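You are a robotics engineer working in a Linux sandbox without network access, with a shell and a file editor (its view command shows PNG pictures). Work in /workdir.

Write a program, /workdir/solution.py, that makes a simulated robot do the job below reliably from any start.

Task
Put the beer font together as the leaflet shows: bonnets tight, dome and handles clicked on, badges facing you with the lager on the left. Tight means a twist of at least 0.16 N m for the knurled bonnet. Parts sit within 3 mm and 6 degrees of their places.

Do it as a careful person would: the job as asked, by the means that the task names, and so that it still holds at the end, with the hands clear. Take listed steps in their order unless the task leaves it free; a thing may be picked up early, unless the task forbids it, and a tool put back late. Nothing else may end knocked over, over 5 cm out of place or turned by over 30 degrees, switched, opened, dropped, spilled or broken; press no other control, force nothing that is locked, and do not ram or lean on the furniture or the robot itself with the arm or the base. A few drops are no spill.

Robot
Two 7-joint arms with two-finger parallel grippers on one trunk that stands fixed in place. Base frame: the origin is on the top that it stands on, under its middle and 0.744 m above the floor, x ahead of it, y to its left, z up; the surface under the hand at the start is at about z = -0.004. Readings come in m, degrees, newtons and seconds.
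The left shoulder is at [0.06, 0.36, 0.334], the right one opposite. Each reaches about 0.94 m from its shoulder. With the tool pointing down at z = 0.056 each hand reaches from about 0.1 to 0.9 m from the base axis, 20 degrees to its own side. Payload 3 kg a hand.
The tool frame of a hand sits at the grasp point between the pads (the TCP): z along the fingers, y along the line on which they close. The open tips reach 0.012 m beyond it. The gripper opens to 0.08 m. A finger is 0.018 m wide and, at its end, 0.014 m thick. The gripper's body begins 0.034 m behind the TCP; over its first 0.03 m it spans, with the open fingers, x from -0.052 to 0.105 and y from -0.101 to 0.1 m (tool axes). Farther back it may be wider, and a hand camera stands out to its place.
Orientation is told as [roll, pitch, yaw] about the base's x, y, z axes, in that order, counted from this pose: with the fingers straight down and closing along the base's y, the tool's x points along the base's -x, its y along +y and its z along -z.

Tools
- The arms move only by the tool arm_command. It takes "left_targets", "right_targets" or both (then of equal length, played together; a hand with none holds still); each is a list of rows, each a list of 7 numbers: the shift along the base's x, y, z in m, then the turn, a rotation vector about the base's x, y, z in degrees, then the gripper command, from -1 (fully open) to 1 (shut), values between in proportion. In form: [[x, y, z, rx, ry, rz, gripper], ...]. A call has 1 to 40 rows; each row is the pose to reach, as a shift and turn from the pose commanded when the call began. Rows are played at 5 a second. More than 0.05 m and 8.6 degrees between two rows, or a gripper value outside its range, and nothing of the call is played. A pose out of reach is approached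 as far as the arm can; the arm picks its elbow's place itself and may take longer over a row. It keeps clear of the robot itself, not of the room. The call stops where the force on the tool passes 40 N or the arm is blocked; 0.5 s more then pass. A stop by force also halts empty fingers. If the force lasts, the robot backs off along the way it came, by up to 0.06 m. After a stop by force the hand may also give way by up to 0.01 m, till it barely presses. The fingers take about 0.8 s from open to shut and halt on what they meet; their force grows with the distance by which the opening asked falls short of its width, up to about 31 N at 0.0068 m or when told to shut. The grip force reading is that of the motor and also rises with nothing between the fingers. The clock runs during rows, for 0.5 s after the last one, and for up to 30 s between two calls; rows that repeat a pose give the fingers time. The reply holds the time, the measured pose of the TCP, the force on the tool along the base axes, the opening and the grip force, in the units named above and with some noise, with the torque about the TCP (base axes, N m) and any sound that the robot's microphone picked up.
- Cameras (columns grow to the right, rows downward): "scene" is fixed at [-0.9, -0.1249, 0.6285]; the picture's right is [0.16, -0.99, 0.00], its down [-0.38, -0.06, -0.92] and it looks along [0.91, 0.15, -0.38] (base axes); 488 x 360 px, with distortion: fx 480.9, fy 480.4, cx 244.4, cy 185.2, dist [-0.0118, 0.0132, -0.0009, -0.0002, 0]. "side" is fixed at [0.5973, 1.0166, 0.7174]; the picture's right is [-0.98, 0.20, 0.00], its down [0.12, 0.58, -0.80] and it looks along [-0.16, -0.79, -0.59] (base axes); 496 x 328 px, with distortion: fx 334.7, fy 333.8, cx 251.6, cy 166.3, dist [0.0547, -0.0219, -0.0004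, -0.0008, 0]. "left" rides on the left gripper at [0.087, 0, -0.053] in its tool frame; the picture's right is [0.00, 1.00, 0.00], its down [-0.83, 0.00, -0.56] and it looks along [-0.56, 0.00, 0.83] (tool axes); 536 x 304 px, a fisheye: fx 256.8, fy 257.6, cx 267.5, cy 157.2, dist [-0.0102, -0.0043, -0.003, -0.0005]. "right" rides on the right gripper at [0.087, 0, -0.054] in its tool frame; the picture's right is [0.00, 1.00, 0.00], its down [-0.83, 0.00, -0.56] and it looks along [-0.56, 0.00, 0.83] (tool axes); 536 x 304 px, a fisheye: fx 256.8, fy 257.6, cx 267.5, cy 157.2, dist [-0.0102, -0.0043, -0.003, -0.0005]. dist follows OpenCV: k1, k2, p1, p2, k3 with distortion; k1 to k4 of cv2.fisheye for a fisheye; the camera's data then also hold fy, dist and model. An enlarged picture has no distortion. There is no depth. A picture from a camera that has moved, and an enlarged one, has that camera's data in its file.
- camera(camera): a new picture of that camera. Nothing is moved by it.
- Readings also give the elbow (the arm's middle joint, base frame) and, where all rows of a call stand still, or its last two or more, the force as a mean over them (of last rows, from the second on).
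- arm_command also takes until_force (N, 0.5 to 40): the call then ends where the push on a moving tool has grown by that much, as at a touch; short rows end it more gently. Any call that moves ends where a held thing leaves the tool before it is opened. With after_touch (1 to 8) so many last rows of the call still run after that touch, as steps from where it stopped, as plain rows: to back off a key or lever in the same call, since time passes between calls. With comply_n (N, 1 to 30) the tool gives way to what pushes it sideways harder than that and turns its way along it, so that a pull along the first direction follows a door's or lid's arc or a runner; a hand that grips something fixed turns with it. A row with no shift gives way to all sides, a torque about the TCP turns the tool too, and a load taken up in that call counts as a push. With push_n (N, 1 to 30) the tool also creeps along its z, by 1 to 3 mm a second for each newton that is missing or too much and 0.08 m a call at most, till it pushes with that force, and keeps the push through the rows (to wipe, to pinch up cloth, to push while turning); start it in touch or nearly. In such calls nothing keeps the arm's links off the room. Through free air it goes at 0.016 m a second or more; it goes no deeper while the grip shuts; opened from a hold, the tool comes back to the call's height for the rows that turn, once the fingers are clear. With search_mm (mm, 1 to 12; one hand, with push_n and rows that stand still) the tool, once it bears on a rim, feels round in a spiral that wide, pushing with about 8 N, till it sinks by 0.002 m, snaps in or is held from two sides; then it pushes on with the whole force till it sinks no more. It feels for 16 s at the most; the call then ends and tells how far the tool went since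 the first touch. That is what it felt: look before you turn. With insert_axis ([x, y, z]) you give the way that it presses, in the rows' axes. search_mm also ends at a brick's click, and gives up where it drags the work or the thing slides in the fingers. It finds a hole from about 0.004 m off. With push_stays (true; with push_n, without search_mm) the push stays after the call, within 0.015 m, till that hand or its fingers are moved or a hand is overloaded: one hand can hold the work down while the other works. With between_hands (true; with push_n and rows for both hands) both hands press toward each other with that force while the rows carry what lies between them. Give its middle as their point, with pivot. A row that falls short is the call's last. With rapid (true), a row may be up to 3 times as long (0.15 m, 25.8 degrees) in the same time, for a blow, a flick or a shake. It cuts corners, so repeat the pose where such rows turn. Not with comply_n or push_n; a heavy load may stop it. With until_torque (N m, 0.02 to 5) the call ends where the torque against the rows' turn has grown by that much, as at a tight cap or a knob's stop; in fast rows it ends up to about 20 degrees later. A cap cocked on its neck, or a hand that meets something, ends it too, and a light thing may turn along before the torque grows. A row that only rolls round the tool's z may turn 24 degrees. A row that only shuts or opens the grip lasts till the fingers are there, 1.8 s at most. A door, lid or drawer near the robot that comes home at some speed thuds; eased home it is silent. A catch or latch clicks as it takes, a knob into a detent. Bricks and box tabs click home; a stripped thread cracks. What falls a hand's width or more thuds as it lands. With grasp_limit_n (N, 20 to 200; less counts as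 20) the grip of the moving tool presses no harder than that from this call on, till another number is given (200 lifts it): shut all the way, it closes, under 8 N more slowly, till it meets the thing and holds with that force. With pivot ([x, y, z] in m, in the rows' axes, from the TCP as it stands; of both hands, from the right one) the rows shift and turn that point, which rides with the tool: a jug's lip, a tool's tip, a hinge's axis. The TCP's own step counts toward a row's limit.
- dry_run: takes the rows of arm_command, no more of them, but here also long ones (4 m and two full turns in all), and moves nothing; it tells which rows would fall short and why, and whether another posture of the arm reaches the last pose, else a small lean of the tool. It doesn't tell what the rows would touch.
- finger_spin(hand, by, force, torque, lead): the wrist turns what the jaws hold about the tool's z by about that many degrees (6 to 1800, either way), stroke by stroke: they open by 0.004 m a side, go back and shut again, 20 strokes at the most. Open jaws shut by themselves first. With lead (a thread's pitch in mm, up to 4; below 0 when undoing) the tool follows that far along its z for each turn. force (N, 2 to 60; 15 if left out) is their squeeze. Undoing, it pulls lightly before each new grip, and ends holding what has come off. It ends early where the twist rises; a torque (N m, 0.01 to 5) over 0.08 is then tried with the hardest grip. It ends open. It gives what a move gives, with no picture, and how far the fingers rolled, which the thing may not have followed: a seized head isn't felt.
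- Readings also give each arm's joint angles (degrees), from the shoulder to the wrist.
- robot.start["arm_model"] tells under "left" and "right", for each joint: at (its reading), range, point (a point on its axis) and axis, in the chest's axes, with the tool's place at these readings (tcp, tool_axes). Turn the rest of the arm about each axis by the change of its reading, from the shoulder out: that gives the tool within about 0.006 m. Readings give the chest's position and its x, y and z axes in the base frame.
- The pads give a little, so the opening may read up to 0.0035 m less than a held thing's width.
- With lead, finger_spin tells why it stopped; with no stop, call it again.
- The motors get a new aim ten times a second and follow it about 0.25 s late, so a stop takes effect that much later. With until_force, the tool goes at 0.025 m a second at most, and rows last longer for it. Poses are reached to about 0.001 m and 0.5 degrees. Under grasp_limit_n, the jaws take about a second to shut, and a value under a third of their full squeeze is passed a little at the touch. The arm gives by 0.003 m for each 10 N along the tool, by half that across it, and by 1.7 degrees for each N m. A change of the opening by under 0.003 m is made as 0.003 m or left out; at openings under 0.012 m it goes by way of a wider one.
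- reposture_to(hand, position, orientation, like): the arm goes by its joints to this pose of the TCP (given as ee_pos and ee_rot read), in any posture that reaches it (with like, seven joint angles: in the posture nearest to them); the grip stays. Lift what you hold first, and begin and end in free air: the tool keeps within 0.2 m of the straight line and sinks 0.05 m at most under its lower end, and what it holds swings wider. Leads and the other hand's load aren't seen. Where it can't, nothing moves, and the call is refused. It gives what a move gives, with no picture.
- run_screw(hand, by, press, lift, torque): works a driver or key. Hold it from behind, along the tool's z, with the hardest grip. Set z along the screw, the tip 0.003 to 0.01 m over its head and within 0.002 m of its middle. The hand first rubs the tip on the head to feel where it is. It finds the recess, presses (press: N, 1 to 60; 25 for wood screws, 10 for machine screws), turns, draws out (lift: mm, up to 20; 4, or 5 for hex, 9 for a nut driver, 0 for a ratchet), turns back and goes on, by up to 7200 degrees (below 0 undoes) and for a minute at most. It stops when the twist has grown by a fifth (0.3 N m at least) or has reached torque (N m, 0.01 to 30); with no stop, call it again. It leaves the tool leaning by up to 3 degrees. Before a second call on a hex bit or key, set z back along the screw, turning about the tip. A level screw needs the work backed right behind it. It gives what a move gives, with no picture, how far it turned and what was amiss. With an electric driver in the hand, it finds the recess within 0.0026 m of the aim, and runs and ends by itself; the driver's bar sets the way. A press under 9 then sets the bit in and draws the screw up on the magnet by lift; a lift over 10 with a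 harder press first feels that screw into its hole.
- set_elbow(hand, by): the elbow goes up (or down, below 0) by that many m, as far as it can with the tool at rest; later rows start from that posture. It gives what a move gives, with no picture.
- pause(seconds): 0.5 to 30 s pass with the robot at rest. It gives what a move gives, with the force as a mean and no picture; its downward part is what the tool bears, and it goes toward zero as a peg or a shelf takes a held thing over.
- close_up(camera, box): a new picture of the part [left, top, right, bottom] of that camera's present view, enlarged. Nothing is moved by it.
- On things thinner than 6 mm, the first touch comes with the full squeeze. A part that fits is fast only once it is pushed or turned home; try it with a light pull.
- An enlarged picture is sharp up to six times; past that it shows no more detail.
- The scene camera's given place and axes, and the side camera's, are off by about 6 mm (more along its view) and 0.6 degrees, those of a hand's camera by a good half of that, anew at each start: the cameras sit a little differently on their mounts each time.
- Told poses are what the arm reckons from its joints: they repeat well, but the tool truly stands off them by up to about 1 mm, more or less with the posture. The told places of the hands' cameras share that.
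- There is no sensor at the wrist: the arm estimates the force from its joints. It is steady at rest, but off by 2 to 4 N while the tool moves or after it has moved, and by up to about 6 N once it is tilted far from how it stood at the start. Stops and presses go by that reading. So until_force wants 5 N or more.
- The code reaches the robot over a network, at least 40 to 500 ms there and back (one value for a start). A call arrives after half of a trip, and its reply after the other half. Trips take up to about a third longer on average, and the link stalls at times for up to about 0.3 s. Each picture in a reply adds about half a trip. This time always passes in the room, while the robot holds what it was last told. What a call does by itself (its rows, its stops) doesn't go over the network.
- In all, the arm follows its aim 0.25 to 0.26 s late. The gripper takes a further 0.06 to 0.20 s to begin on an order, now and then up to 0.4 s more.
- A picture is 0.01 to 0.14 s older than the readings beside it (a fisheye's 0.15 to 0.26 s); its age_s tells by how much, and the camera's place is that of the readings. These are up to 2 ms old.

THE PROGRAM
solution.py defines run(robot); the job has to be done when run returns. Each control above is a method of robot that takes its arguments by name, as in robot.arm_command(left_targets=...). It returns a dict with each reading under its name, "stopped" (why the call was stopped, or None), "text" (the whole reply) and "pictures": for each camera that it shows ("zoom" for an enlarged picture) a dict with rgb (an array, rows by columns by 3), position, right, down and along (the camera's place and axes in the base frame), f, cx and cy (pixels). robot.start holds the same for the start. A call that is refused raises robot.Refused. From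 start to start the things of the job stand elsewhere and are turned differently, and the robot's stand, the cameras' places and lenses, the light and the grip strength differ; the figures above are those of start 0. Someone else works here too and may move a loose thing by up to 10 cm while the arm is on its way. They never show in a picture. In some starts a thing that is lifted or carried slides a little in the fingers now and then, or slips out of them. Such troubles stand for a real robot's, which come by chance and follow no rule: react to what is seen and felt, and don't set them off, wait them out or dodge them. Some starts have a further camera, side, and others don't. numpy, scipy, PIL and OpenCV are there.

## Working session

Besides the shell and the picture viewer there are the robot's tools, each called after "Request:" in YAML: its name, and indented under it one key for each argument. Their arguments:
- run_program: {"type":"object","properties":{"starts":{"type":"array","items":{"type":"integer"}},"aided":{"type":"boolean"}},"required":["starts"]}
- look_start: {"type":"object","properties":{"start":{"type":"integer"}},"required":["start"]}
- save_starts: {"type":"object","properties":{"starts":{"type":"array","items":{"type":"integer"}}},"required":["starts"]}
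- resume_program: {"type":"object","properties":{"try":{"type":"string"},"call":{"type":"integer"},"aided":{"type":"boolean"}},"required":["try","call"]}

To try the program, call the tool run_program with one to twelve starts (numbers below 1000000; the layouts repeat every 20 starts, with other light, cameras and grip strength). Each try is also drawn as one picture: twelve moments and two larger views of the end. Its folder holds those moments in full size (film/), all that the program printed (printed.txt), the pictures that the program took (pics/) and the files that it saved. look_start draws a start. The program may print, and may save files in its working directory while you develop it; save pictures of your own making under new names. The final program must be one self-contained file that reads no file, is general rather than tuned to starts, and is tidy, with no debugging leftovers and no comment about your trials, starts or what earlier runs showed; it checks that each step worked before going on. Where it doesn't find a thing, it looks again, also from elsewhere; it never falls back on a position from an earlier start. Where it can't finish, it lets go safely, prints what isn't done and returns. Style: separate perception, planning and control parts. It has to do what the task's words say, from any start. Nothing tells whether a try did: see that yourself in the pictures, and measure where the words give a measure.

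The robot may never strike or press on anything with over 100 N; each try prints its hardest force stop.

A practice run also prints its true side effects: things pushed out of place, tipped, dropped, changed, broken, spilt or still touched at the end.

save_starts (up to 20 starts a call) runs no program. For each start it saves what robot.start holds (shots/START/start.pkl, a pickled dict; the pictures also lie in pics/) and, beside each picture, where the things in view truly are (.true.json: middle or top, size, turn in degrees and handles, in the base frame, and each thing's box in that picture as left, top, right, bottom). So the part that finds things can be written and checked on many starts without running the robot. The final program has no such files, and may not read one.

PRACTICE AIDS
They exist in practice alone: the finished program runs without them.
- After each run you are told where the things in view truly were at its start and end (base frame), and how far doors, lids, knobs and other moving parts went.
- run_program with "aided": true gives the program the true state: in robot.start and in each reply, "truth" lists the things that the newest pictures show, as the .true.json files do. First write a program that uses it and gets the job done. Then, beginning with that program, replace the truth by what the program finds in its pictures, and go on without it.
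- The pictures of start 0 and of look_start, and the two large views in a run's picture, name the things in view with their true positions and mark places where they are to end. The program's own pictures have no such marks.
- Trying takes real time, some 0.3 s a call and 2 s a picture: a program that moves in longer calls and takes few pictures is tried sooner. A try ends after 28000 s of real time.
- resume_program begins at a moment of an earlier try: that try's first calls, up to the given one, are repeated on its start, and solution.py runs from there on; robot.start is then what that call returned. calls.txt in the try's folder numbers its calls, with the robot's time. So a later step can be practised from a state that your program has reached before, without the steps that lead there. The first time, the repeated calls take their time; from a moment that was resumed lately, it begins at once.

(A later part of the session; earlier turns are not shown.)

```bash
cd /workdir && cat src/g_kin.py src/h_space.py
```

```text
# ======================================================================================
# Planning
# ======================================================================================

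# For each link: offset along x, offset along z and twist, and balls (x, y, z, radius) that hold it.
LINKS = [
    ((0, 0, 0), [(0, -75, 0, 57), (0, -30, 0, 60), (0, -25, -60, 58), (0, 0, -120, 60)]),
    ((0, 0, -90), [(0, 0, 30, 60), (0, 0, 75, 57), (0, -60, 25, 58), (0, -120, 0, 60),
                   (0, -170, 0, 58)]),
    ((0, 316, 90), [(0, 0, -100, 58), (20, 10, -55, 55), (82, 60, 0, 54), (82, 20, 0, 54)]),
    ((82.5, 0, 90), [(0, 0, 20, 54), (0, 0, 60, 54), (-82, 100, 0, 58), (-60, 55, 10, 55)]),
    ((-82.5, 384, -90), [(0, 0, -220, 58), (0, 35, -175, 50), (0, 70, -125, 36), (0, 85, -70, 36),
                         (0, 82, 0, 50), (0, 35, 0, 52)]),
    ((0, 0, 90), [(0, 0, 5, 52), (45, 5, 0, 52), (88, 35, 0, 50), (88, -10, 0, 50)]),
    ((88, 0, 90), [(0, 0, 70, 48)]),
]
JOINT_SIGNS = np.array([1, 1, 1, -1, 1, -1, 1])
JOINT_ZEROS = np.array([0, 0, 0, 0, 0, 180, 45])
JOINT_LEVERS = np.array([0.6, 0.6, 0.5, 0.5, 0.3, 0.3, 0.15])
FLANGE_TO_TOOL = shift(0, 0, 0.207) @ turn("z", 135)
PARKED = np.array([-80.0, -12, 0, 112, 0, 80, 0])


class Kinematics:
    """Postures of one arm, many at a time. The left arm is the mirror image of the right one."""

    def __init__(self, side, start):
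        model = start["arm_model"][side]
        self.limits = np.array(model["range"], float).T + [[3], [-3]]
        self.shoulder = np.add(start["chest position"], model["point"][0])
        self.mirror = np.diag([1.0, -SIDES[side], 1, 1])
        self.base = shift(self.shoulder) @ self.mirror
        self.offsets = [turn("x", twist) @ shift(x * MM, 0, z * MM) for (x, z, twist), _ in LINKS]
        self.link_balls = [np.array(balls) * MM for _, balls in LINKS]
        self.radii = np.concatenate(self.link_balls)[:, 3]
        self.ball_link = np.repeat(np.arange(7), [len(balls) for balls in self.link_balls])

    def frames(self, postures):
        """The pose of each link and, last, that of the tool."""
        angles = np.radians(np.atleast_2d(postures) * JOINT_SIGNS + JOINT_ZEROS)
        frames, spin = [self.base], np.tile(np.eye(4), (len(angles), 1, 1))
        for offset, angle in zip(self.offsets, angles.T):
            spin[:, 0, 0] = spin[:, 1, 1] = np.cos(angle)
            spin[:, 1, 0], spin[:, 0, 1] = np.sin(angle), -np.sin(angle)
            frames.append(frames[-1] @ offset @ spin)
        return np.stack([*frames[1:], frames[-1] @ FLANGE_TO_TOOL @ self.mirror], 1)

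    def tool(self, postures):
        return self.frames(postures)[:, -1]

    def balls(self, frames):
        return np.concatenate([carried(frames[:, link], balls[:, :3])
                               for link, balls in enumerate(self.link_balls)], 1)

    def apart(self, one, other):
        """How far any part of the arm above the shoulder is from itself in two postures."""
        balls = self.balls(self.frames([one, other]))[:, self.ball_link >= 2]
        return length(balls[0] - balls[1]).max()

    def solve(self, poses, seeds, rounds=30):
        """The postures near the seeds that reach the poses, and which of them truly do."""
        postures, solved = np.clip(seeds, *self.limits), np.zeros(len(poses), bool)
        for _ in range(rounds):
            busy = np.flatnonzero(~solved)
            if not len(busy):
                break
            frames = self.frames(postures[busy])
            tool, goal = frames[:, -1], poses[busy]
            spin = Rotation.from_matrix(goal[:, :3, :3] @ tool[:, :3, :3].swapaxes(1, 2))
            error = np.hstack([goal[:, :3, 3] - tool[:, :3, 3], 0.25 * spin.as_rotvec()])
            axes = frames[:, :7, :3, 2] * (JOINT_SIGNS * self.mirror[1, 1])[:, None]
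            levers = tool[:, None, :3, 3] - frames[:, :7, :3, 3]
            effect = np.concatenate([np.cross(axes, levers), 0.25 * axes], 2)
            damping = (1e-5 + 0.1 * (error ** 2).sum(1))[:, None, None] * np.eye(6)
            for _ in range(2):
                pull = np.linalg.solve(effect.swapaxes(1, 2) @ effect + damping, error[..., None])
                wanted = postures[busy] + np.degrees(effect @ pull)[..., 0]
                allowed = np.clip(wanted, *self.limits)
                effect[(allowed != wanted) & (allowed == postures[busy])] = 0
            postures[busy] = allowed
            solved[busy] = length(error) < 3e-4
        return postures, solved

    def seeds(self, poses, lean):
        """Postures that point at the poses, the elbow leaning aside by about that angle."""
        local = np.linalg.inv(self.base) @ poses
        wrist = local[:, :3, 3] - 0.2 * local[:, :3, 2]
        postures = np.tile([-lean, 25 if lean else 0, lean, 135, -lean / 2, 55, 0], (len(poses), 1))
        postures[:, 0] += np.degrees(np.arctan2(wrist[:, 1], wrist[:, 0]))
        rest = self.tool(postures)[:, :3, :3].swapaxes(1, 2) @ poses[:, :3, :3]
        roll = np.degrees(np.arctan2(rest[:, 1, 0] - rest[:, 0, 1], rest[:, 0, 0] + rest[:, 1, 1]))
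        middle = self.limits[:, 6].mean()
        postures[:, 6] = middle + wrapped(roll - middle)
        return postures

    def slack(self, postures):
        """How far the joint nearest to its end is from it."""
        return np.minimum(postures - self.limits[0], self.limits[1] - postures).min(-1)


def carried(poses, points):
    """The points as carried by each of the poses."""
    return points @ poses[:, :3, :3].swapaxes(1, 2) + poses[:, None, :3, 3]


class Balls:
    """An obstacle made of balls."""

    def __init__(self, middles, radii):
        self.middles, self.radii = middles, radii

    def corners(self):
        return np.vstack([self.middles - self.radii[:, None], self.middles + self.radii[:, None]])

    def distance(self, points):
        return (cdist(points, self.middles) - self.radii).min(1)


def finger_points(opening, spacing):
    return Thing("fingers", finger_shape(opening), np.eye(4)).surface(spacing)


def body_points(spacing):
    return Thing("hand", HAND_BODY, np.eye(4)).surface(spacing)


class Space:
    """What one arm must keep clear of, with its fingers so far open and perhaps with a load."""

    AMPLE = 0.04
    FROM_ITSELF = 0.012

    def __init__(self, kinematics, obstacles, table, opening, load=None):
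        self.kinematics, self.table = kinematics, table
        self.obstacles = [(o, o.corners().min(0), o.corners().max(0)) for o in obstacles]
        self.hand = np.vstack([finger_points(opening, 0.015), body_points(0.03),
                               *([load.surface(0.03)] if load else [])])

    def gap(self, points, radii=0.0, table=True):
        """The least gap of each row of balls to the obstacles and the table, up to AMPLE."""
        radii = np.broadcast_to(radii, points.shape[1])
        gaps = np.minimum((points[..., 2] - radii).min(1) - self.table, self.AMPLE)
        if not table:
            gaps[gaps > 0.001] = self.AMPLE
        reach = radii.max() + self.AMPLE
        lows, highs = points.min(1) - reach, points.max(1) + reach
        for obstacle, low, high in self.obstacles:
            rows = np.flatnonzero(((lows < high) & (highs > low)).all(1))
            near = points[rows]
            row, column = np.nonzero(((near > low - reach) & (near < high + reach)).all(2))
            if len(row):
                depth = obstacle.distance(near[row, column]) - radii[column]
                np.minimum.at(gaps, rows[row], depth)
        return gaps

    def tool_gap(self, poses):
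        return self.gap(carried(poses, self.hand))

    def tightness(self, ways, points, least, weight, table=True):
        """Grows as points of the tool come near obstacles on each way; inf under the least gap."""
        gaps = np.full(len(ways), self.AMPLE)
        for poses in ways.swapaxes(0, 1):
            rows = np.flatnonzero(gaps > least)
            gaps[rows] = np.minimum(gaps[rows], self.gap(carried(poses[rows], points), 0, table))
        return np.where(gaps > least, weight / np.maximum(gaps, least) - weight / self.AMPLE, np.inf)

    def arm_gap(self, postures):
        kinematics = self.kinematics
        frames = kinematics.frames(postures)
        balls, radii, link = kinematics.balls(frames), kinematics.radii, kinematics.ball_link
        gaps = self.gap(balls[:, link >= 2], radii[link >= 2] + 0.004)
        outer = np.concatenate([balls[:, link >= 4], carried(frames[:, -1], self.hand)], 1)
        room = np.concatenate([radii[link >= 4], np.zeros(len(self.hand))]) + self.FROM_ITSELF
        for index in np.flatnonzero(link < 2):
            apart = length(outer - balls[:, index, None]) - room - radii[index]
            gaps = np.minimum(gaps, apart.min(1))
        return gaps

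    def whole_gap(self, postures):
        return np.minimum(self.arm_gap(postures), self.tool_gap(self.kinematics.tool(postures)))

    def reach(self, ways, thorough=False):
        """The best first posture for each way of tool poses, and its cost (inf if there is none).

        Postures are sought from the usual ones and, to be thorough, from wild guesses as well.
        """
        best, costs = np.zeros((len(ways), 7)), np.full(len(ways), np.inf)
        random = np.random.default_rng(0)
        for leans, good_enough in [((0,), 0), ((35, -35, 75, -75), 0.3), (None, 1.2)][:2 + thorough]:
            rows = np.flatnonzero(costs > good_enough)
            if not len(rows):
                break
            angles = leans or random.uniform(-140, 140, np.clip(4000 // len(rows), 8, 80))
            seeds = np.vstack([self.kinematics.seeds(ways[rows, 0], lean) for lean in angles])
            if leans is None:
                seeds += random.normal(0, (15, 40, 15, 15, 70, 30, 70), seeds.shape)
            rows = np.tile(rows, len(angles))
            for row, posture, cost in zip(rows, *self.follow(ways[rows], seeds)):
                if cost < costs[row]:
                    best[row], costs[row] = posture, cost
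        return best, costs

    def follow(self, ways, seeds):
        """For each way, the first posture near its seed and the worst awkwardness from there on."""
        postures, costs = np.array([seeds] * ways.shape[1]), np.zeros(len(ways))
        for index, poses in enumerate(ways.swapaxes(0, 1)):
            rows = np.flatnonzero(np.isfinite(costs))
            before = postures[max(index - 1, 0), rows]
            found, good = self.kinematics.solve(poses[rows], before, 10 if index else 30)
            if index:
                good &= np.abs(found - before).max(1) < 28
            postures[index, rows], costs[rows[~good]] = found, np.inf
            if good.any():
                costs[rows[good]] = np.maximum(costs[rows[good]], self.awkwardness(found[good]))
        return postures[0], costs

    def awkwardness(self, postures):
        """Grows near obstacles, near the joints' ends and with a low or stretched elbow."""
        gap = self.arm_gap(postures)
        elbow = self.kinematics.frames(postures)[:, 3, 2, 3]
        cost = (1.5 * (1 - gap / self.AMPLE) ** 2
                + np.clip(1 - self.kinematics.slack(postures) / 12, 0, 1) ** 2
                + 3 * np.maximum(0.55 - elbow, 0)
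                + np.clip(1 - (postures[:, 3] - 27) / 30, 0, 2) ** 2)
        return np.where(gap > 0, cost, np.inf)

    def route(self, start, goal, avoid=()):
        """Postures that lead from start to goal in straight moves of the joints, or None."""
        kinematics = self.kinematics
        ends = np.array([start, goal])
        end_points = kinematics.tool(ends)[:, :3, 3]
        end_gaps = np.minimum(self.whole_gap(ends) - 0.002, 0.008)

        def clear(postures):
            away = cdist(kinematics.tool(postures)[:, :3, 3], end_points)
            return self.whole_gap(postures) > np.minimum((end_gaps + 0.12 * away).min(1), 0.025)

        def passable(a, b):
            if any(np.abs(np.concatenate([a, b]) - move).max() < 3 for move in avoid):
                return False
            postures = np.linspace(a, b, int(length((b - a) * JOINT_LEVERS) / 0.8) + 3)
            track = kinematics.tool(postures)[:, :3, 3]
            if (track[:, 2].min() < track[[0, -1], 2].min() - 0.035
                    or length(track - np.linspace(track[0], track[-1], len(track))).max() > 0.16):
                return False
            return clear(postures[1::6]).all() and clear(postures).all()

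        if passable(start, goal):
            return [goal]
        random = np.random.default_rng(len(avoid))
        nodes, known = ends, {(0, 1): False}
        for spread in (0, 12, 25, 40):
            extra = self.raised(np.linspace(start, goal, 5))
            if spread:
                extra = np.vstack([nodes, extra])
                extra = extra[random.integers(len(extra), size=90)]
                extra = np.clip(extra + random.normal(0, spread, extra.shape), *kinematics.limits)
            nodes = np.vstack([nodes, extra[clear(extra)]])
            weights = cdist(nodes * JOINT_LEVERS, nodes * JOINT_LEVERS) + 8
            for _ in range(150):
                for (i, j), good in known.items():
                    if not good:
                        weights[i, j] = weights[j, i] = np.inf
                before = dijkstra(weights, indices=1, return_predecessors=True)[1]
                if before[0] < 0:
                    break
                chain = [0]
                while chain[-1] != 1:
                    chain.append(before[chain[-1]])
                for pair in zip(chain, chain[1:]):
                    if pair not in known:
                        known[pair] = passable(*nodes[list(pair)])
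                    if not known[pair]:
                        break
                else:
                    return list(nodes[chain[1:]])
        return None

    def raised(self, postures):
        """The postures, and others like them with the tool higher or farther from the shoulder."""
        kinematics, found = self.kinematics, [postures[1:-1]]
        tools = kinematics.tool(postures)
        outward = unit((tools[:, :3, 3] - kinematics.shoulder) * [1, 1, 0])
        for rise, out in ((0.06, 0), (0.14, 0), (0.25, 0), (0.36, 0), (0.05, 0.08), (0.3, 0.1),
                          (0.05, -0.08), (0.3, -0.08)):
            poses = tools.copy()
            poses[:, :3, 3] += outward * out
            poses[:, 2, 3] = np.minimum(poses[:, 2, 3] + rise, 0.5)
            solutions, good = kinematics.solve(poses, postures)
            found.append(solutions[good])
        return np.vstack(found)
```

```bash
cd /workdir && cat src/i_plan.py
```

```text
class Place(NamedTuple):
    """A pose for a part, the height from which it is lowered, and the side that it comes from."""
    pose: np.ndarray
    height: float = 0.03
    away: np.ndarray = 0.04 * UP


class Step(NamedTuple):
    """One step of the leaflet: a part and its seat in the font's drawing.

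    Above the height of mouth the part is in free air; below that of snag it has found its way in.
    """
    title: str
    kind: str
    seat: tuple
    mouth: float
    snag: float

    def place(self, font):
        depth = (self.mouth - self.seat[2]) * font.scale * MM
        if self.kind in ("tray", "grid"):
            return Place(font.frame(*self.seat), depth + 0.02, font.pose[:3, :3] @ (-0.04, 0, 0.03))
        return Place(font.frame(*self.seat), depth + 0.03)


class Hold(NamedTuple):
    """The tool's pose on a part, the part's width there, and how much this is to be avoided.

    With a skew, the tool comes askew by that much, and its pads turn the part as they close.
    """
    grip: np.ndarray
    width: float
    cost: float = 0.0
    skew: np.ndarray = np.eye(4)


class Approach(NamedTuple):
    """Tool poses that lead to a grasp or a place, the posture for the first, and the opening."""
    poses: np.ndarray = None
    posture: np.ndarray = None
    opening: float = 0.0
    cost: float = math.inf


class Plan(NamedTuple):
    """How to take a part. With a stopover, it is to be set down there, not on its seat."""
    part: Thing
    arm: "Arm"
    hold: Hold
    approach: Approach
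    stopover: Place = None


FINGER_TIP, WIDEST = 12.0, 0.08
MAKESHIFT = 5.0  # holds that cost this much will do to move a part, but not to fit it


def from_above(floor, tilt, yaw=0, x=0.0, y=0.0, depth=7.0):
    """A grip on an upright part, with the finger tips reaching down to floor (mm)."""
    angle = math.radians(tilt)
    height = floor + (FINGER_TIP - depth) * math.cos(angle) + PAD_HALF * abs(math.sin(angle))
    return (shift(x * MM, y * MM, height * MM) @ turn("z", yaw) @ turn("y", tilt) @ DOWNWARD
            @ shift(0, 0, -depth * MM))


def from_aside(height, bite, tilt):
    """A grip on a lying part, with the finger tips reaching bite (mm) past its axis."""
    angle = math.radians(tilt)
    back = max(PAD_HALF * (abs(math.sin(angle)) + abs(math.cos(angle))) - bite, 0)
    return (shift(math.copysign(back, tilt) * MM, 0, height * MM) @ turn("y", tilt) @ DOWNWARD
            @ shift(0, 0, -PAD_MIDDLE * MM))


def either_way(*values):
    return sorted({sign * value for value in values for sign in (1, -1)})


def tray_holds(size):
    for tilt, way, along in lattice((0, 15, -15, 30, 45), (90, -90), either_way(0, 20, 40)):
        yield Hold(from_above(9.5 * size, tilt, way, 43.7 * size, along), 2.7,
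                   abs(tilt) / 30 + (along / 20) ** 2)
    for tilt, way in lattice(either_way(0, 15, 30, 45), (0, 180)):
        yield Hold(from_above(7 * size, tilt, way, 0, 88.7 * size), 2.7, 1.2 + abs(tilt) / 50)


def grid_holds():
    for tilt, yaw in lattice((0, 10, -10, 18, -18, 28, 40, 50), range(0, 180, 15)):
        yield Hold(from_above(5.5, tilt, yaw), 16, abs(tilt) / 25)


def badge_holds(size):
    tilts = (0, 15, -15, 30, -30, 45, 60)
    for tilt, yaw, along in lattice(tilts, (90, -90), either_way(0, 13)):
        yield Hold(from_above(58 * size - 20, tilt, yaw, 0, along), 8,
                   abs(tilt) / 50 + abs(along) / 20)
    for tilt, yaw in lattice(tilts, (0, 180)):
        yield Hold(from_above(58 * size - 13, tilt, yaw), 52, 1 + abs(tilt) / 50)


def rod_holds(size, top, reach, middle, bite, width):
    """Holds on a piston or a handle, which may stand or lie."""
    for tilt in (0, 15, -15, 30, -30, 45):
        yield Hold(from_above(top * size - reach, tilt), width, abs(tilt) / 25)
    for tilt, along in lattice(either_way(45, 60, 75, 90, 105), either_way(0, 0.15)):
        yield Hold(from_aside((middle + along * top) * size, bite * size, tilt), width,
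                   2 + abs(abs(tilt) - 75) / 100 + 4 * abs(along))
    for tilt, skew, along in lattice(either_way(50, 70, 90, 110, 130), either_way(0, 20, 40),
                                     (0.3, 0.5, 0.75)):
        height, angle = along * top * size, math.radians(abs(skew))
        yield Hold(from_aside(height, 4.5, tilt),
                   (width + 3 + 2 * PAD_HALF * math.sin(angle)) / math.cos(angle),
                   MAKESHIFT + abs(abs(tilt) - 90) / 60 + 2 * angle + abs(along - 0.5),
                   shift(0, 0, height * MM) @ turn("x", skew) @ shift(0, 0, -height * MM))
    for floor, yaw, aside in lattice((-4, -1, 1), (0, 180), either_way(0, 3, 6)):
        endwise = shift(0, 0, top * size * MM / 2) @ turn("x", 90) @ from_above(floor, 0, yaw, aside)
        yield Hold(endwise, top, MAKESHIFT + 2.5 + floor / 4 + abs(aside) / 10)


def ring_holds(size, floor, width):
    """Holds on a seal, a bonnet or the dome."""
    for tilt in (0, 10, -10, 20, -20, 30):
        yield Hold(from_above(floor * size, tilt), width, abs(tilt) / 8)
    for tilt in (-30, 40, 50, 60):
        yield Hold(from_above(floor * size - 2, tilt, depth=PAD_MIDDLE), width,
                   MAKESHIFT + abs(tilt) / 50)


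def holds(part):
    """The ways to hold a part, but for those that its symmetry adds. The best come first."""
    size = part.scale
    drawn = {"tray": tray_holds(size), "grid": grid_holds(),
             "lager badge": badge_holds(size), "cider badge": badge_holds(size),
             "piston": rod_holds(size, 50, 15, 38, 4.8, 12),
             "handle": rod_holds(size, 72, 24, 44, 8, 24),
             "seal": ring_holds(size, 3.5, 15.4), "bonnet": ring_holds(size, 5, 34),
             "dome": ring_holds(size, 9.5, 52)}[part.kind]
    return sorted((hold._replace(width=hold.width * size * MM) for hold in drawn),
                  key=lambda hold: hold.cost)


def present_hold(arm):
    return Hold(inverse(arm.load.pose), arm.width + 0.0015)


def on_level(part):
    """A part as it would rest on a bare top, over the origin."""
    return resting(part.kind, KINDS[part.kind].rests[int(is_lying(part))], part.scale)[0]


def tool_poses(part, hold):
    """The tool's poses for a hold, one for each turn that leaves the part as it is."""
    if is_round(part):
        step = 5 if is_lying(part) else 10
    else:
        step = 360 if part.kind.endswith("badge") else 180
    turns = np.array([turn("z", yaw) for yaw in range(0, 360, step)])
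    return part.pose @ turns @ hold.skew @ hold.grip


def clears_table(part, hold):
    """Whether a hold leaves the hand above a bare top on which the part rests."""
    hand = np.vstack([finger_points(hold.width, 0.1), body_points(0.3)])
    return carried(tool_poses(part, hold), hand)[..., 2].min(1).max() > 0.001


def way_to_grasp(grasp, part, short):
    """Two poses to look from, the grasp, and two that lead out."""
    far, near, rise, back = (0.046, 0.03, 0.006, 0.03) if short else (0.086, 0.036, 0.035, 0.04)
    lifted = shift(0, 0, max(rise, 0.02 * part.kind.endswith("badge"))) @ grasp
    return np.array([grasp @ shift(0, 0, -far), grasp @ shift(0, 0, -near), grasp, lifted,
                     lifted @ shift(0, 0, -back)])


def way_to_place(seated, place, short):
    """Two poses to look from, the one at the place, and two that lead out."""
    above, clear = shift(0, 0, place.height) @ seated, seated @ shift(0, 0, -0.035)
    away = shift(place.away * (0.2 if short else 1))
    return np.array([away @ above, above, seated, clear, away @ clear])


class Planner:
    """Chooses arms, holds and ways that keep clear of the scene."""

    SPARE_OPENINGS = ((0.014, 0), (0.008, 0.5), (0.004, 1.5))

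    def __init__(self, scene, arms):
        self.scene, self.arms = scene, arms
        self.failures = []

    def space(self, arm, opening=None, load=None, without=None):
        others = [other.obstacle() for other in self.arms if other is not arm]
        return Space(arm.kinematics, self.scene.things(without) + others, self.scene.table,
                     opening or arm.width, load)

    def shun(self, arm, approach):
        """Makes approaches like one that has failed less welcome."""
        self.failures.append((arm, approach.poses[2]))

    def misgivings(self, arm, tools):
        return sum(2.5 * (length(tools[:, :3, 3] - pose[:3, 3]) < 0.03)
                   * np.exp(-((tools - pose)[:, :3, :3] ** 2).sum((1, 2)) / 0.3)
                   for failed, pose in self.failures if failed is arm)

    def approaches(self, arm, part, grips, way, thorough, without):
        """For each hold on a part, the easiest approach that follows the way."""
        best = [Approach()] * len(grips)
        if not grips:
            return best
        tools = np.array([tool_poses(part, hold) for hold in grips])
        widths = np.array([hold.width for hold in grips])
        space = self.space(arm, without=without)
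        owners, turns = np.nonzero((tools[..., 2, 2] < 0.3) & (np.abs(tools[..., 2, 1]) < 0.55))
        tools = tools[owners, turns]
        free = space.gap(carried(tools, body_points(0.03))) > 0.003
        tools, owners = tools[free], owners[free]
        for short, dislike in ((False, 0), (True, 1.2)):
            rows = np.flatnonzero([best[owner].cost > dislike + 1.5 for owner in owners])
            ways = np.reshape([way(tool, short=short) for tool in tools[rows]], (-1, 5, 4, 4))
            openings, costs = self.ease_of_hand(arm, space, ways, widths[owners[rows]], part)
            rows, ways, openings, costs = (values[np.isfinite(costs)]
                                           for values in (rows, ways, openings, costs))
            postures, strain = space.reach(ways, thorough)
            for owner, *approach in zip(owners[rows], ways, postures, openings,
                                        costs + strain + dislike):
                best[owner] = min(best[owner], Approach(*approach), key=lambda one: one.cost)
        return best

    def ease_of_hand(self, arm, space, ways, widths, part):
        """For each way: the best opening, and a cost for little room and for a blocked view."""
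        openings, costs = np.zeros(len(ways)), np.full(len(ways), np.inf)
        for width, (spare, dislike) in itertools.product(set(widths), self.SPARE_OPENINGS):
            rows = np.flatnonzero((widths == width) & (costs > dislike) & (width + spare <= WIDEST))
            found = dislike + space.tightness(ways[rows][:, (2, 1, 3)],
                                              finger_points(width + spare, 0.005), 0.0008, 0.002,
                                              table=False)
            openings[rows[found < costs[rows]]] = width + spare
            costs[rows] = np.minimum(costs[rows], found)
        rows = np.isfinite(costs)
        eyes = (ways[rows, 1] @ arm.camera.mount)[:, :3, 3]
        sight = np.linspace(eyes, part.ball()[0], 24, axis=1)[:, :-5]
        costs[rows] += (space.tightness(ways[rows], body_points(0.014), 0.003, 0.01)
                        + 1.5 * (space.gap(sight, table=False) < 0.002)
                        + self.misgivings(arm, ways[rows, 2]))
        return openings, costs

    def to_grasp(self, arm, part, grips, thorough=False, pose=None):
        return self.approaches(arm, part if pose is None else part.at(pose), grips,
                               functools.partial(way_to_grasp, part=part), thorough, part)

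    def to_place(self, arm, part, grips, place, thorough=False):
        return self.approaches(arm, part.at(place.pose), grips,
                               functools.partial(way_to_place, place=place), thorough, part)

    def to_fit(self, parts, place, thorough):
        """The cost and plan of the easiest way to take one of the parts straight to a place."""
        lowest, plan = math.inf, None
        every = [hold for hold in holds(parts[0]) if hold.cost < MAKESHIFT]
        for first, last in ((0, 1), (1, 6), (6, 36), (36, None)):
            for arm, part in itertools.product(self.arms, parts):
                grips = [hold for hold in every[first:last] if hold.cost + 0.3 < lowest]
                pairs = [(hold, grasp) for hold, grasp
                         in zip(grips, self.to_grasp(arm, part, grips, thorough))
                         if hold.cost + grasp.cost < lowest]
                seats = self.to_place(arm, part, [hold for hold, _ in pairs], place, thorough)
                for (hold, grasp), seat in zip(pairs, seats):
                    cost = hold.cost + grasp.cost + seat.cost + 0.4 * arm.parked
                    if cost < lowest:
                        lowest, plan = cost, Plan(part, arm, hold, grasp)
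        return lowest, plan

    def free_spots(self, part, seat):
        """Poses in which the part might rest on the open table, the roomiest and nearest first."""
        scene, level, found, chosen = self.scene, on_level(part), [], []
        obstacles = [*scene.things(part), part.at(seat.pose)]
        spots = scene.within(lattice(np.arange(0.1, 0.66, 0.03), span(0.54, 0.03), [scene.table]))
        for yaw in range(0, 360 if is_lying(level) else 1 if is_round(level) else 180, 30):
            turned = level.at(turn("z", yaw) @ level.pose)
            points = (spots[:, None] + turned.surface(0.03)).reshape(-1, 3)
            room = np.min([other.distance(points).reshape(len(spots), -1).min(1)
                           for other in obstacles], 0)
            costs = 0.02 / np.clip(room, 0.001, 0.08) + length(spots - part.origin)
            found += [(costs[index], shift(spots[index]) @ turned.pose)
                      for index in np.flatnonzero(room > 0.018)]
        for _, pose in sorted(found, key=lambda pair: pair[0]):
            if all(length(difference(pose, other) * np.repeat([1, 0.1], 3)) > 0.08
                   for other in chosen):
                chosen.append(pose)
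                yield pose

    def best_holds(self, part, grips, find):
        """For each arm, its few best holds, each with its cost and approach."""
        return {arm: sorted(((hold.cost + approach.cost, hold, approach) for hold, approach
                             in zip(grips, find(arm, part, grips, thorough=True))
                             if approach.cost < math.inf), key=lambda entry: entry[0])[:3]
                for arm in self.arms}

    def to_shift(self, part, seat):
        """The cost and plan of the easiest way to set a part down where it can be taken well."""
        grips = [hold for hold in holds(part) if clears_table(on_level(part), hold)]
        takes = self.best_holds(part, grips, self.to_grasp)
        if not any(takes.values()):
            return math.inf, None
        seats = self.best_holds(part, [hold for hold in grips if hold.cost < MAKESHIFT],
                                functools.partial(self.to_place, place=seat))
        lowest, plan, usable = math.inf, None, 0
        for pose in itertools.islice(self.free_spots(part, seat), 60):
            onward = math.inf
            for arm, entries in seats.items():
                grasps = self.to_grasp(arm, part, [hold for _, hold, _ in entries], pose=pose)
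                onward = min([onward, *(e[0] + grasp.cost for e, grasp in zip(entries, grasps))])
            for arm, entries in takes.items():
                entries = [entry for entry in entries if entry[0] + onward < lowest]
                downs = self.to_place(arm, part, [Hold(*e[1][:2]) for e in entries], Place(pose))
                for (cost, hold, grasp), down in zip(entries, downs):
                    if cost + down.cost + onward < lowest - 0.2:
                        lowest = cost + down.cost + onward
                        plan = Plan(part, arm, hold, grasp, Place(pose))
            usable += plan is not None
            if usable > 10:
                break
        return lowest + 1.5, plan

    def choose(self, parts, step):
        """The plan for the next move toward a step, or None."""
        seat = step.place(self.scene.font)
        cost, plan = self.to_fit(parts, seat, False)
        if cost > 4:
            cost, plan = self.to_fit(parts, seat, True)
        for part in parts:
            if cost > 5.5:
                cost, plan = min((cost, plan), self.to_shift(part, seat), key=lambda pair: pair[0])
        return plan

    def adjusted(self, plan, seen):
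        """A plan's approach, moved to where its part is now seen; None if that won't do."""
        approach, tools = plan.approach, tool_poses(seen, plan.hold)
        steps = np.array([difference(approach.poses[2], tool) for tool in tools])
        changes = length(steps * np.repeat([1, 0.03], 3))
        ways = tools[:, None] @ inverse(approach.poses[2]) @ approach.poses
        near = np.flatnonzero(changes < 0.02)
        space = self.space(plan.arm, without=seen)
        openings, costs = self.ease_of_hand(plan.arm, space, ways[near],
                                            np.full(len(near), plan.hold.width), seen)
        costs += 100 * changes[near] + space.follow(ways[near][:, 1:],
                                                    np.tile(plan.arm.posture, (len(near), 1)))[1]
        if np.isfinite(costs).any():
            return approach._replace(poses=ways[near[costs.argmin()]],
                                     opening=openings[costs.argmin()])
        return approach._replace(poses=ways[changes.argmin()]) if changes.min() < 0.003 else None

    def to_set_down(self, arm, wanted, seat):
        """The place and approach for an arm's load: the wanted place, or else any that is free."""
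        part = arm.load.at(wanted.pose)
        others = map(Place, itertools.islice(self.free_spots(part, seat), 60))
        for place in itertools.chain([wanted], others):
            approach = self.to_place(arm, part, [present_hold(arm)], place, place is wanted)[0]
            if approach.cost < math.inf:
                break
        return place, approach

    def to_view(self, arm, target, distance, direction=UP):
        """A posture from which the arm's camera sees a point from about that direction."""
        slants = [(0, 0), *lattice((15, 30, 45), range(0, 360, 45))]
        poses, dislikes = [], []
        for (slant, bearing), yaw, pitch in itertools.product(slants, range(0, 360, 30), (0, 25)):
            outward = (turn("z", bearing) @ turn("y", slant))[:3, 2]
            pose = turn("z", yaw) @ turn("y", pitch) @ DOWNWARD
            camera = pose @ arm.camera.mount
            off_axis = angle_between(-outward, camera[:3, :3] @ (0, -0.15, 1))
            if off_axis < 14:
                poses.append(shift(target + distance * outward - camera[:3, 3]) @ pose)
                dislikes.append(angle_between(outward, direction) / 20 + off_axis / 40)
        space, poses = self.space(arm), np.array(poses)
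        free = space.tool_gap(poses) > 0.02
        postures, costs = space.reach(poses[free, None])
        costs += np.array(dislikes)[free]
        return postures[costs.argmin()] if np.isfinite(costs).any() else None

    def to_survey(self, arm):
        """Postures from which the arm's camera overlooks its half of the table."""
        sign, poses = SIDES[arm.side], []
        for x, y, yaw in ((0.38, 0.48, 10), (0.5, 0.22, -15), (0.36, 0.04, -50), (0.17, 0.12, -65)):
            pose = turn("z", yaw * sign) @ turn("y", 25) @ DOWNWARD
            poses.append(shift((x, y * sign, 0.53) - (pose @ arm.camera.mount)[:3, 3]) @ pose)
        postures, costs = self.space(arm).reach(np.array(poses)[:, None])
        return postures[np.isfinite(costs)]


class UnknownScene:
    """Stands in for the scene until it has been seen: nothing on the table is this tall."""

    table = 0.29

    @staticmethod
    def things(without=None):
        return [Thing("stand", stand_shape(), np.eye(4))]
```

```bash
cd /workdir && cat src/m_control.py src/n_scout.py
```

```text
# ======================================================================================
# Control
# ======================================================================================

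class Setback(Exception):
    """Something did not work; the step may be tried again."""


class Obstruction(Setback):
    """An arm did not get where it was to go; it had better try another way."""


class Impasse(Exception):
    """The job cannot go on."""


class Arm:
    """Moves one arm and its fingers. Both arms share the newest readings."""

    def __init__(self, robot, side, readings):
        self.robot, self.side, self.readings = robot, side, readings
        self.kinematics = Kinematics(side, robot.start)
        self.opening = WIDEST
        self.load = None
        self.resting, self.parked = True, False
        self.camera = Camera(self, robot.start["pictures"][side])

    def reading(self, name):
        return np.array(self.readings[f"{self.side}_{name}"], float)

    @property
    def pose(self):
        pose = shift(self.reading("ee_pos"))
        pose[:3, :3] = Rotation.from_euler("xyz", self.reading("ee_rot"), degrees=True).as_matrix()
        return pose @ DOWNWARD

    @property
    def posture(self):
        return self.reading("joint angles")

    @property
    def width(self):
        return float(self.reading("width"))

    @property
    def held(self):
        """The load, where it is in the room."""
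        return self.load.at(self.pose @ self.load.pose)

    def obstacle(self, posture=PARKED):
        """This arm, in a posture, as the other one has to see it."""
        kinematics = self.kinematics
        frames = kinematics.frames(posture)
        hand = apply(frames[0, -1],
                     np.array([(0, 0, -20), (0, 65, -75), (0, -65, -75), (70, 0, -75)]) * MM)
        return Balls(np.vstack([kinematics.balls(frames)[0], hand]),
                     np.concatenate([kinematics.radii, [0.06] * len(hand)]) + Space.FROM_ITSELF)

    def call(self, name, **arguments):
        reply = getattr(self.robot, name)(**arguments)
        self.readings.update(reply)
        self.resting = name == "pause"
        return reply

    def rest(self, seconds=0.5):
        return self.call("pause", seconds=seconds)

    def row(self, step):
        grip = np.clip(1 - 2 * self.opening / WIDEST, -1, 1)
        return [*map(float, step[:3]), *map(float, np.degrees(step[3:6])), float(grip)]

    def play(self, steps, **options):
        return self.call("arm_command", **{f"{self.side}_targets": [self.row(s) for s in steps]},
                         **options)

    def push(self, goal, speed, force=None):
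        """Moves the tool straight toward a pose, until it is there or meets that force."""
        step = difference(self.pose, goal)
        count = min(math.ceil(max(length(step[:3]) / (speed * 0.2), length(step[3:]) / 0.1, 1)), 40)
        return self.play([step * (k + 1) / count for k in range(count)],
                         **({"until_force": force} if force else {}))

    def miss(self, goal):
        return length(difference(self.pose, goal) * np.repeat([1, 0.05], 3))

    def move(self, goal, speed=0.06, force=None, within=0.002):
        """Moves the tool straight to a pose, through what should be free air."""
        for _ in range(3):
            if self.miss(goal) < within:
                return
            stopped = self.push(goal, speed, force)["stopped"]
            if stopped:
                raise Obstruction(stopped)
        if self.miss(goal) > 0.003:
            raise Obstruction(f"the {self.side} arm falls short")

    def set_opening(self, opening):
        self.opening = opening
        return self.play([np.zeros(6)] * 3)

    def travel(self, space, goal):
        """Goes round the obstacles to a posture."""
        refused = []
        while len(refused) < 6:
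            route = space.route(self.posture, goal, refused)
            if route is None:
                break
            for posture in route:
                start = self.posture
                if not self.reposture(posture):
                    refused.append(np.concatenate([start, posture]))
                    break
                if posture is not route[-1] and self.kinematics.apart(self.posture, posture) > 0.03:
                    refused.append(np.concatenate([self.posture, posture]))
                    break
            else:
                return
        raise Obstruction(f"the {self.side} arm finds no way")

    def reposture(self, posture):
        pose = self.kinematics.tool(posture)[0] @ DOWNWARD
        angles = Rotation.from_matrix(pose[:3, :3]).as_euler("xyz", degrees=True)
        try:
            reply = self.call("reposture_to", hand=self.side, position=pose[:3, 3].tolist(),
                              orientation=angles.tolist(), like=posture.tolist())
        except self.robot.Refused:
            return False
        if reply["stopped"]:
            raise Obstruction(reply["stopped"])
        return True


class Camera:
    """The camera on a hand. Its correction says how it truly sits on its mount."""

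    def __init__(self, arm, picture):
        self.arm = arm
        self.correction = np.eye(4)
        self.focal = np.array([picture["f"], picture["fy"]])
        self.centre = np.array([picture["cx"], picture["cy"]])
        self.size = np.array(picture["rgb"].shape[1::-1])
        self.mount = inverse(arm.pose) @ View(picture, self, arm.pose, arm.width).told

    def enlarge(self, box):
        arm = self.arm
        if not arm.resting:
            arm.rest()
        reply = arm.robot.close_up(camera=arm.side, box=[float(value) for value in box])
        return View(reply["pictures"]["zoom"], self, arm.pose, arm.width)

    def view_of(self, middle, radius):
        """An enlarged picture of a ball in the room."""
        local = apply(inverse(self.arm.pose @ self.mount @ self.correction), middle)
        aside = math.atan2(length(local[:2]), local[2])
        pixel = np.clip(self.centre + self.focal * aside * unit(local[:2]), 0, self.size)
        half = np.clip(self.focal[0] * math.atan(radius / length(local)), 25, 150)
        return self.enlarge([*np.maximum(pixel - half, 0), *np.minimum(pixel + half, self.size)])

    def overview(self):
        """Most of what the camera sees, in three enlarged pictures."""
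        return [self.enlarge(np.reshape(box * self.size, -1)) for box in
                np.array([[(0.3, 0), (0.7, 0.74)], [(0.11, 0.07), (0.37, 0.74)],
                          [(0.63, 0.07), (0.89, 0.74)]])]

    def views_of_pads(self):
        arm = self.arm
        views = [self.view_of(apply(arm.pose, (0.006, side * (arm.width / 2 + 0.006), 0.003)), 0.02)
                 for side in (1, -1)]
        for view in views:
            view.hand = []
        return views

class Rig:
    """Both arms. One works at a time, while the other is parked."""

    def __init__(self, robot):
        readings = dict(robot.start)
        self.arms = [Arm(robot, side, readings) for side in SIDES]
        self.planner = Planner(UnknownScene(), self.arms)

    @property
    def scene(self):
        return self.planner.scene

    def nearest_first(self):
        return sorted(self.arms, key=lambda arm: arm.parked)

    def go(self, arm, posture):
        for other in self.arms:
            if other is not arm:
                self.park(other)
        arm.parked = False
        arm.travel(self.planner.space(arm, load=arm.load), posture)

    def park(self, arm):
        if not arm.parked:
            others = [other.obstacle(other.posture) for other in self.arms if other is not arm]
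            arm.travel(Space(arm.kinematics, self.scene.things() + others, self.scene.table,
                             arm.width, arm.load), PARKED)
            arm.parked = True


# ======================================================================================
# The job
# ======================================================================================

class Scout:
    """Takes the cameras round to find out where things are."""

    LIKELY, POSSIBLE = 0.32, 0.2

    def __init__(self, rig):
        self.rig, self.planner = rig, rig.planner

    def survey(self):
        views = []
        for arm in self.rig.nearest_first():
            for posture in self.planner.to_survey(arm):
                with contextlib.suppress(Setback):
                    self.rig.go(arm, posture)
                    views += arm.camera.overview()
        return views

    def look_at(self, arm, middles, radius, direction):
        """Views of balls in the room, from about that direction; none if the arm can't."""
        posture = self.planner.to_view(arm, np.mean(middles, 0), 0.34, direction)
        with contextlib.suppress(Setback):
            if posture is not None:
                self.rig.go(arm, posture)
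                return [arm.camera.view_of(middle, radius) for middle in middles]
        return []

    def get_bearings(self):
        """Finds the font and what stands around it, and calibrates the cameras on the way."""
        rig, pad_views = self.rig, []
        for arm in sorted(rig.arms, key=lambda arm: -arm.pose[1, 3] * SIDES[arm.side]):
            rig.park(arm)
            views = arm.camera.views_of_pads()
            centre_camera(arm.camera, views)
            pad_views += views
        views = self.survey()
        for view in views:
            view.cover(rig.scene.things())
        font = find_font(views)
        font = calibrate(font, [view for view in views if view.shows(*font.ball())], pad_views,
                         (10, 8, 6, 4, 2.5, 1.5, 1.5))
        self.planner.scene = Scene(font, views)
        for arm in rig.nearest_first():
            views += self.look_at(arm, font.point(lattice((-115, -5), (-55, 55), [0])), 0.085,
                                  font.pose[:3, :3] @ (-0.35, 0.6 * SIDES[arm.side], 1))
        rig.scene.mask(views)
        return views

    def take_stock(self, names):
        """Gets its bearings and finds as many of the named parts as show from afar."""
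        views = self.get_bearings()
        scene = self.rig.scene
        for name in sorted(set(names), key=list(KINDS).index):
            found = scene.seek(name, views, names.count(name), scene.spots(KINDS[name].grain))
            scene.loose += [thing for score, thing in found if score > self.POSSIBLE]
        scene.ground += [thing.origin for thing in scene.loose]

    def seek_around(self, name, place, radius=0.14):
        """Looks closely at the table around a place, from two sides."""
        scene, views = self.rig.scene, []
        place = np.array([*place[:2], scene.table])
        middles = place + lattice((-0.5, 0.5), (-0.5, 0.5), [0]) * radius
        outward = unit((place - scene.font.origin) * [1, 1, 0])
        for lean in (-0.35, 0.35):
            direction = UP + 0.2 * outward + lean * np.cross(UP, outward)
            arms = sorted(self.rig.arms, key=lambda arm: 0.3 * arm.parked - place[1] * SIDES[arm.side])
            views += (self.look_at(arms[0], middles, 0.7 * radius, direction)
                      or self.look_at(arms[1], middles, 0.7 * radius, direction))
        scene.mask(views)
        return scene.seek(name, views, 1, scene.spots(KINDS[name].grain, place, radius), True)

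    def seek_all_over(self, name):
        scene, views = self.rig.scene, self.survey()
        scene.mask(views)
        return scene.seek(name, views, 1, scene.spots(KINDS[name].grain), True)

    def find(self, name, last_place=None):
        """Looks for a part: where it last was, then all over from afar, then closely."""
        scene, found = self.rig.scene, []
        centre = scene.font.origin if last_place is None else last_place
        places = sorted(lattice((0.07, 0.3, 0.53), span(0.46, 0.23), [0]),
                        key=lambda place: length(place - centre))
        searches = [functools.partial(self.seek_around, name, place) for place in [centre, *places]]
        searches.insert(1, functools.partial(self.seek_all_over, name))
        for search in searches:
            found = sorted(found + search(), key=lambda pair: -pair[0])
            if found and found[0][0] > self.LIKELY:
                break
        if not found or found[0][0] < self.POSSIBLE:
            raise Impasse(f"no {name} is to be found")
        scene.loose.append(found[0][1])
```

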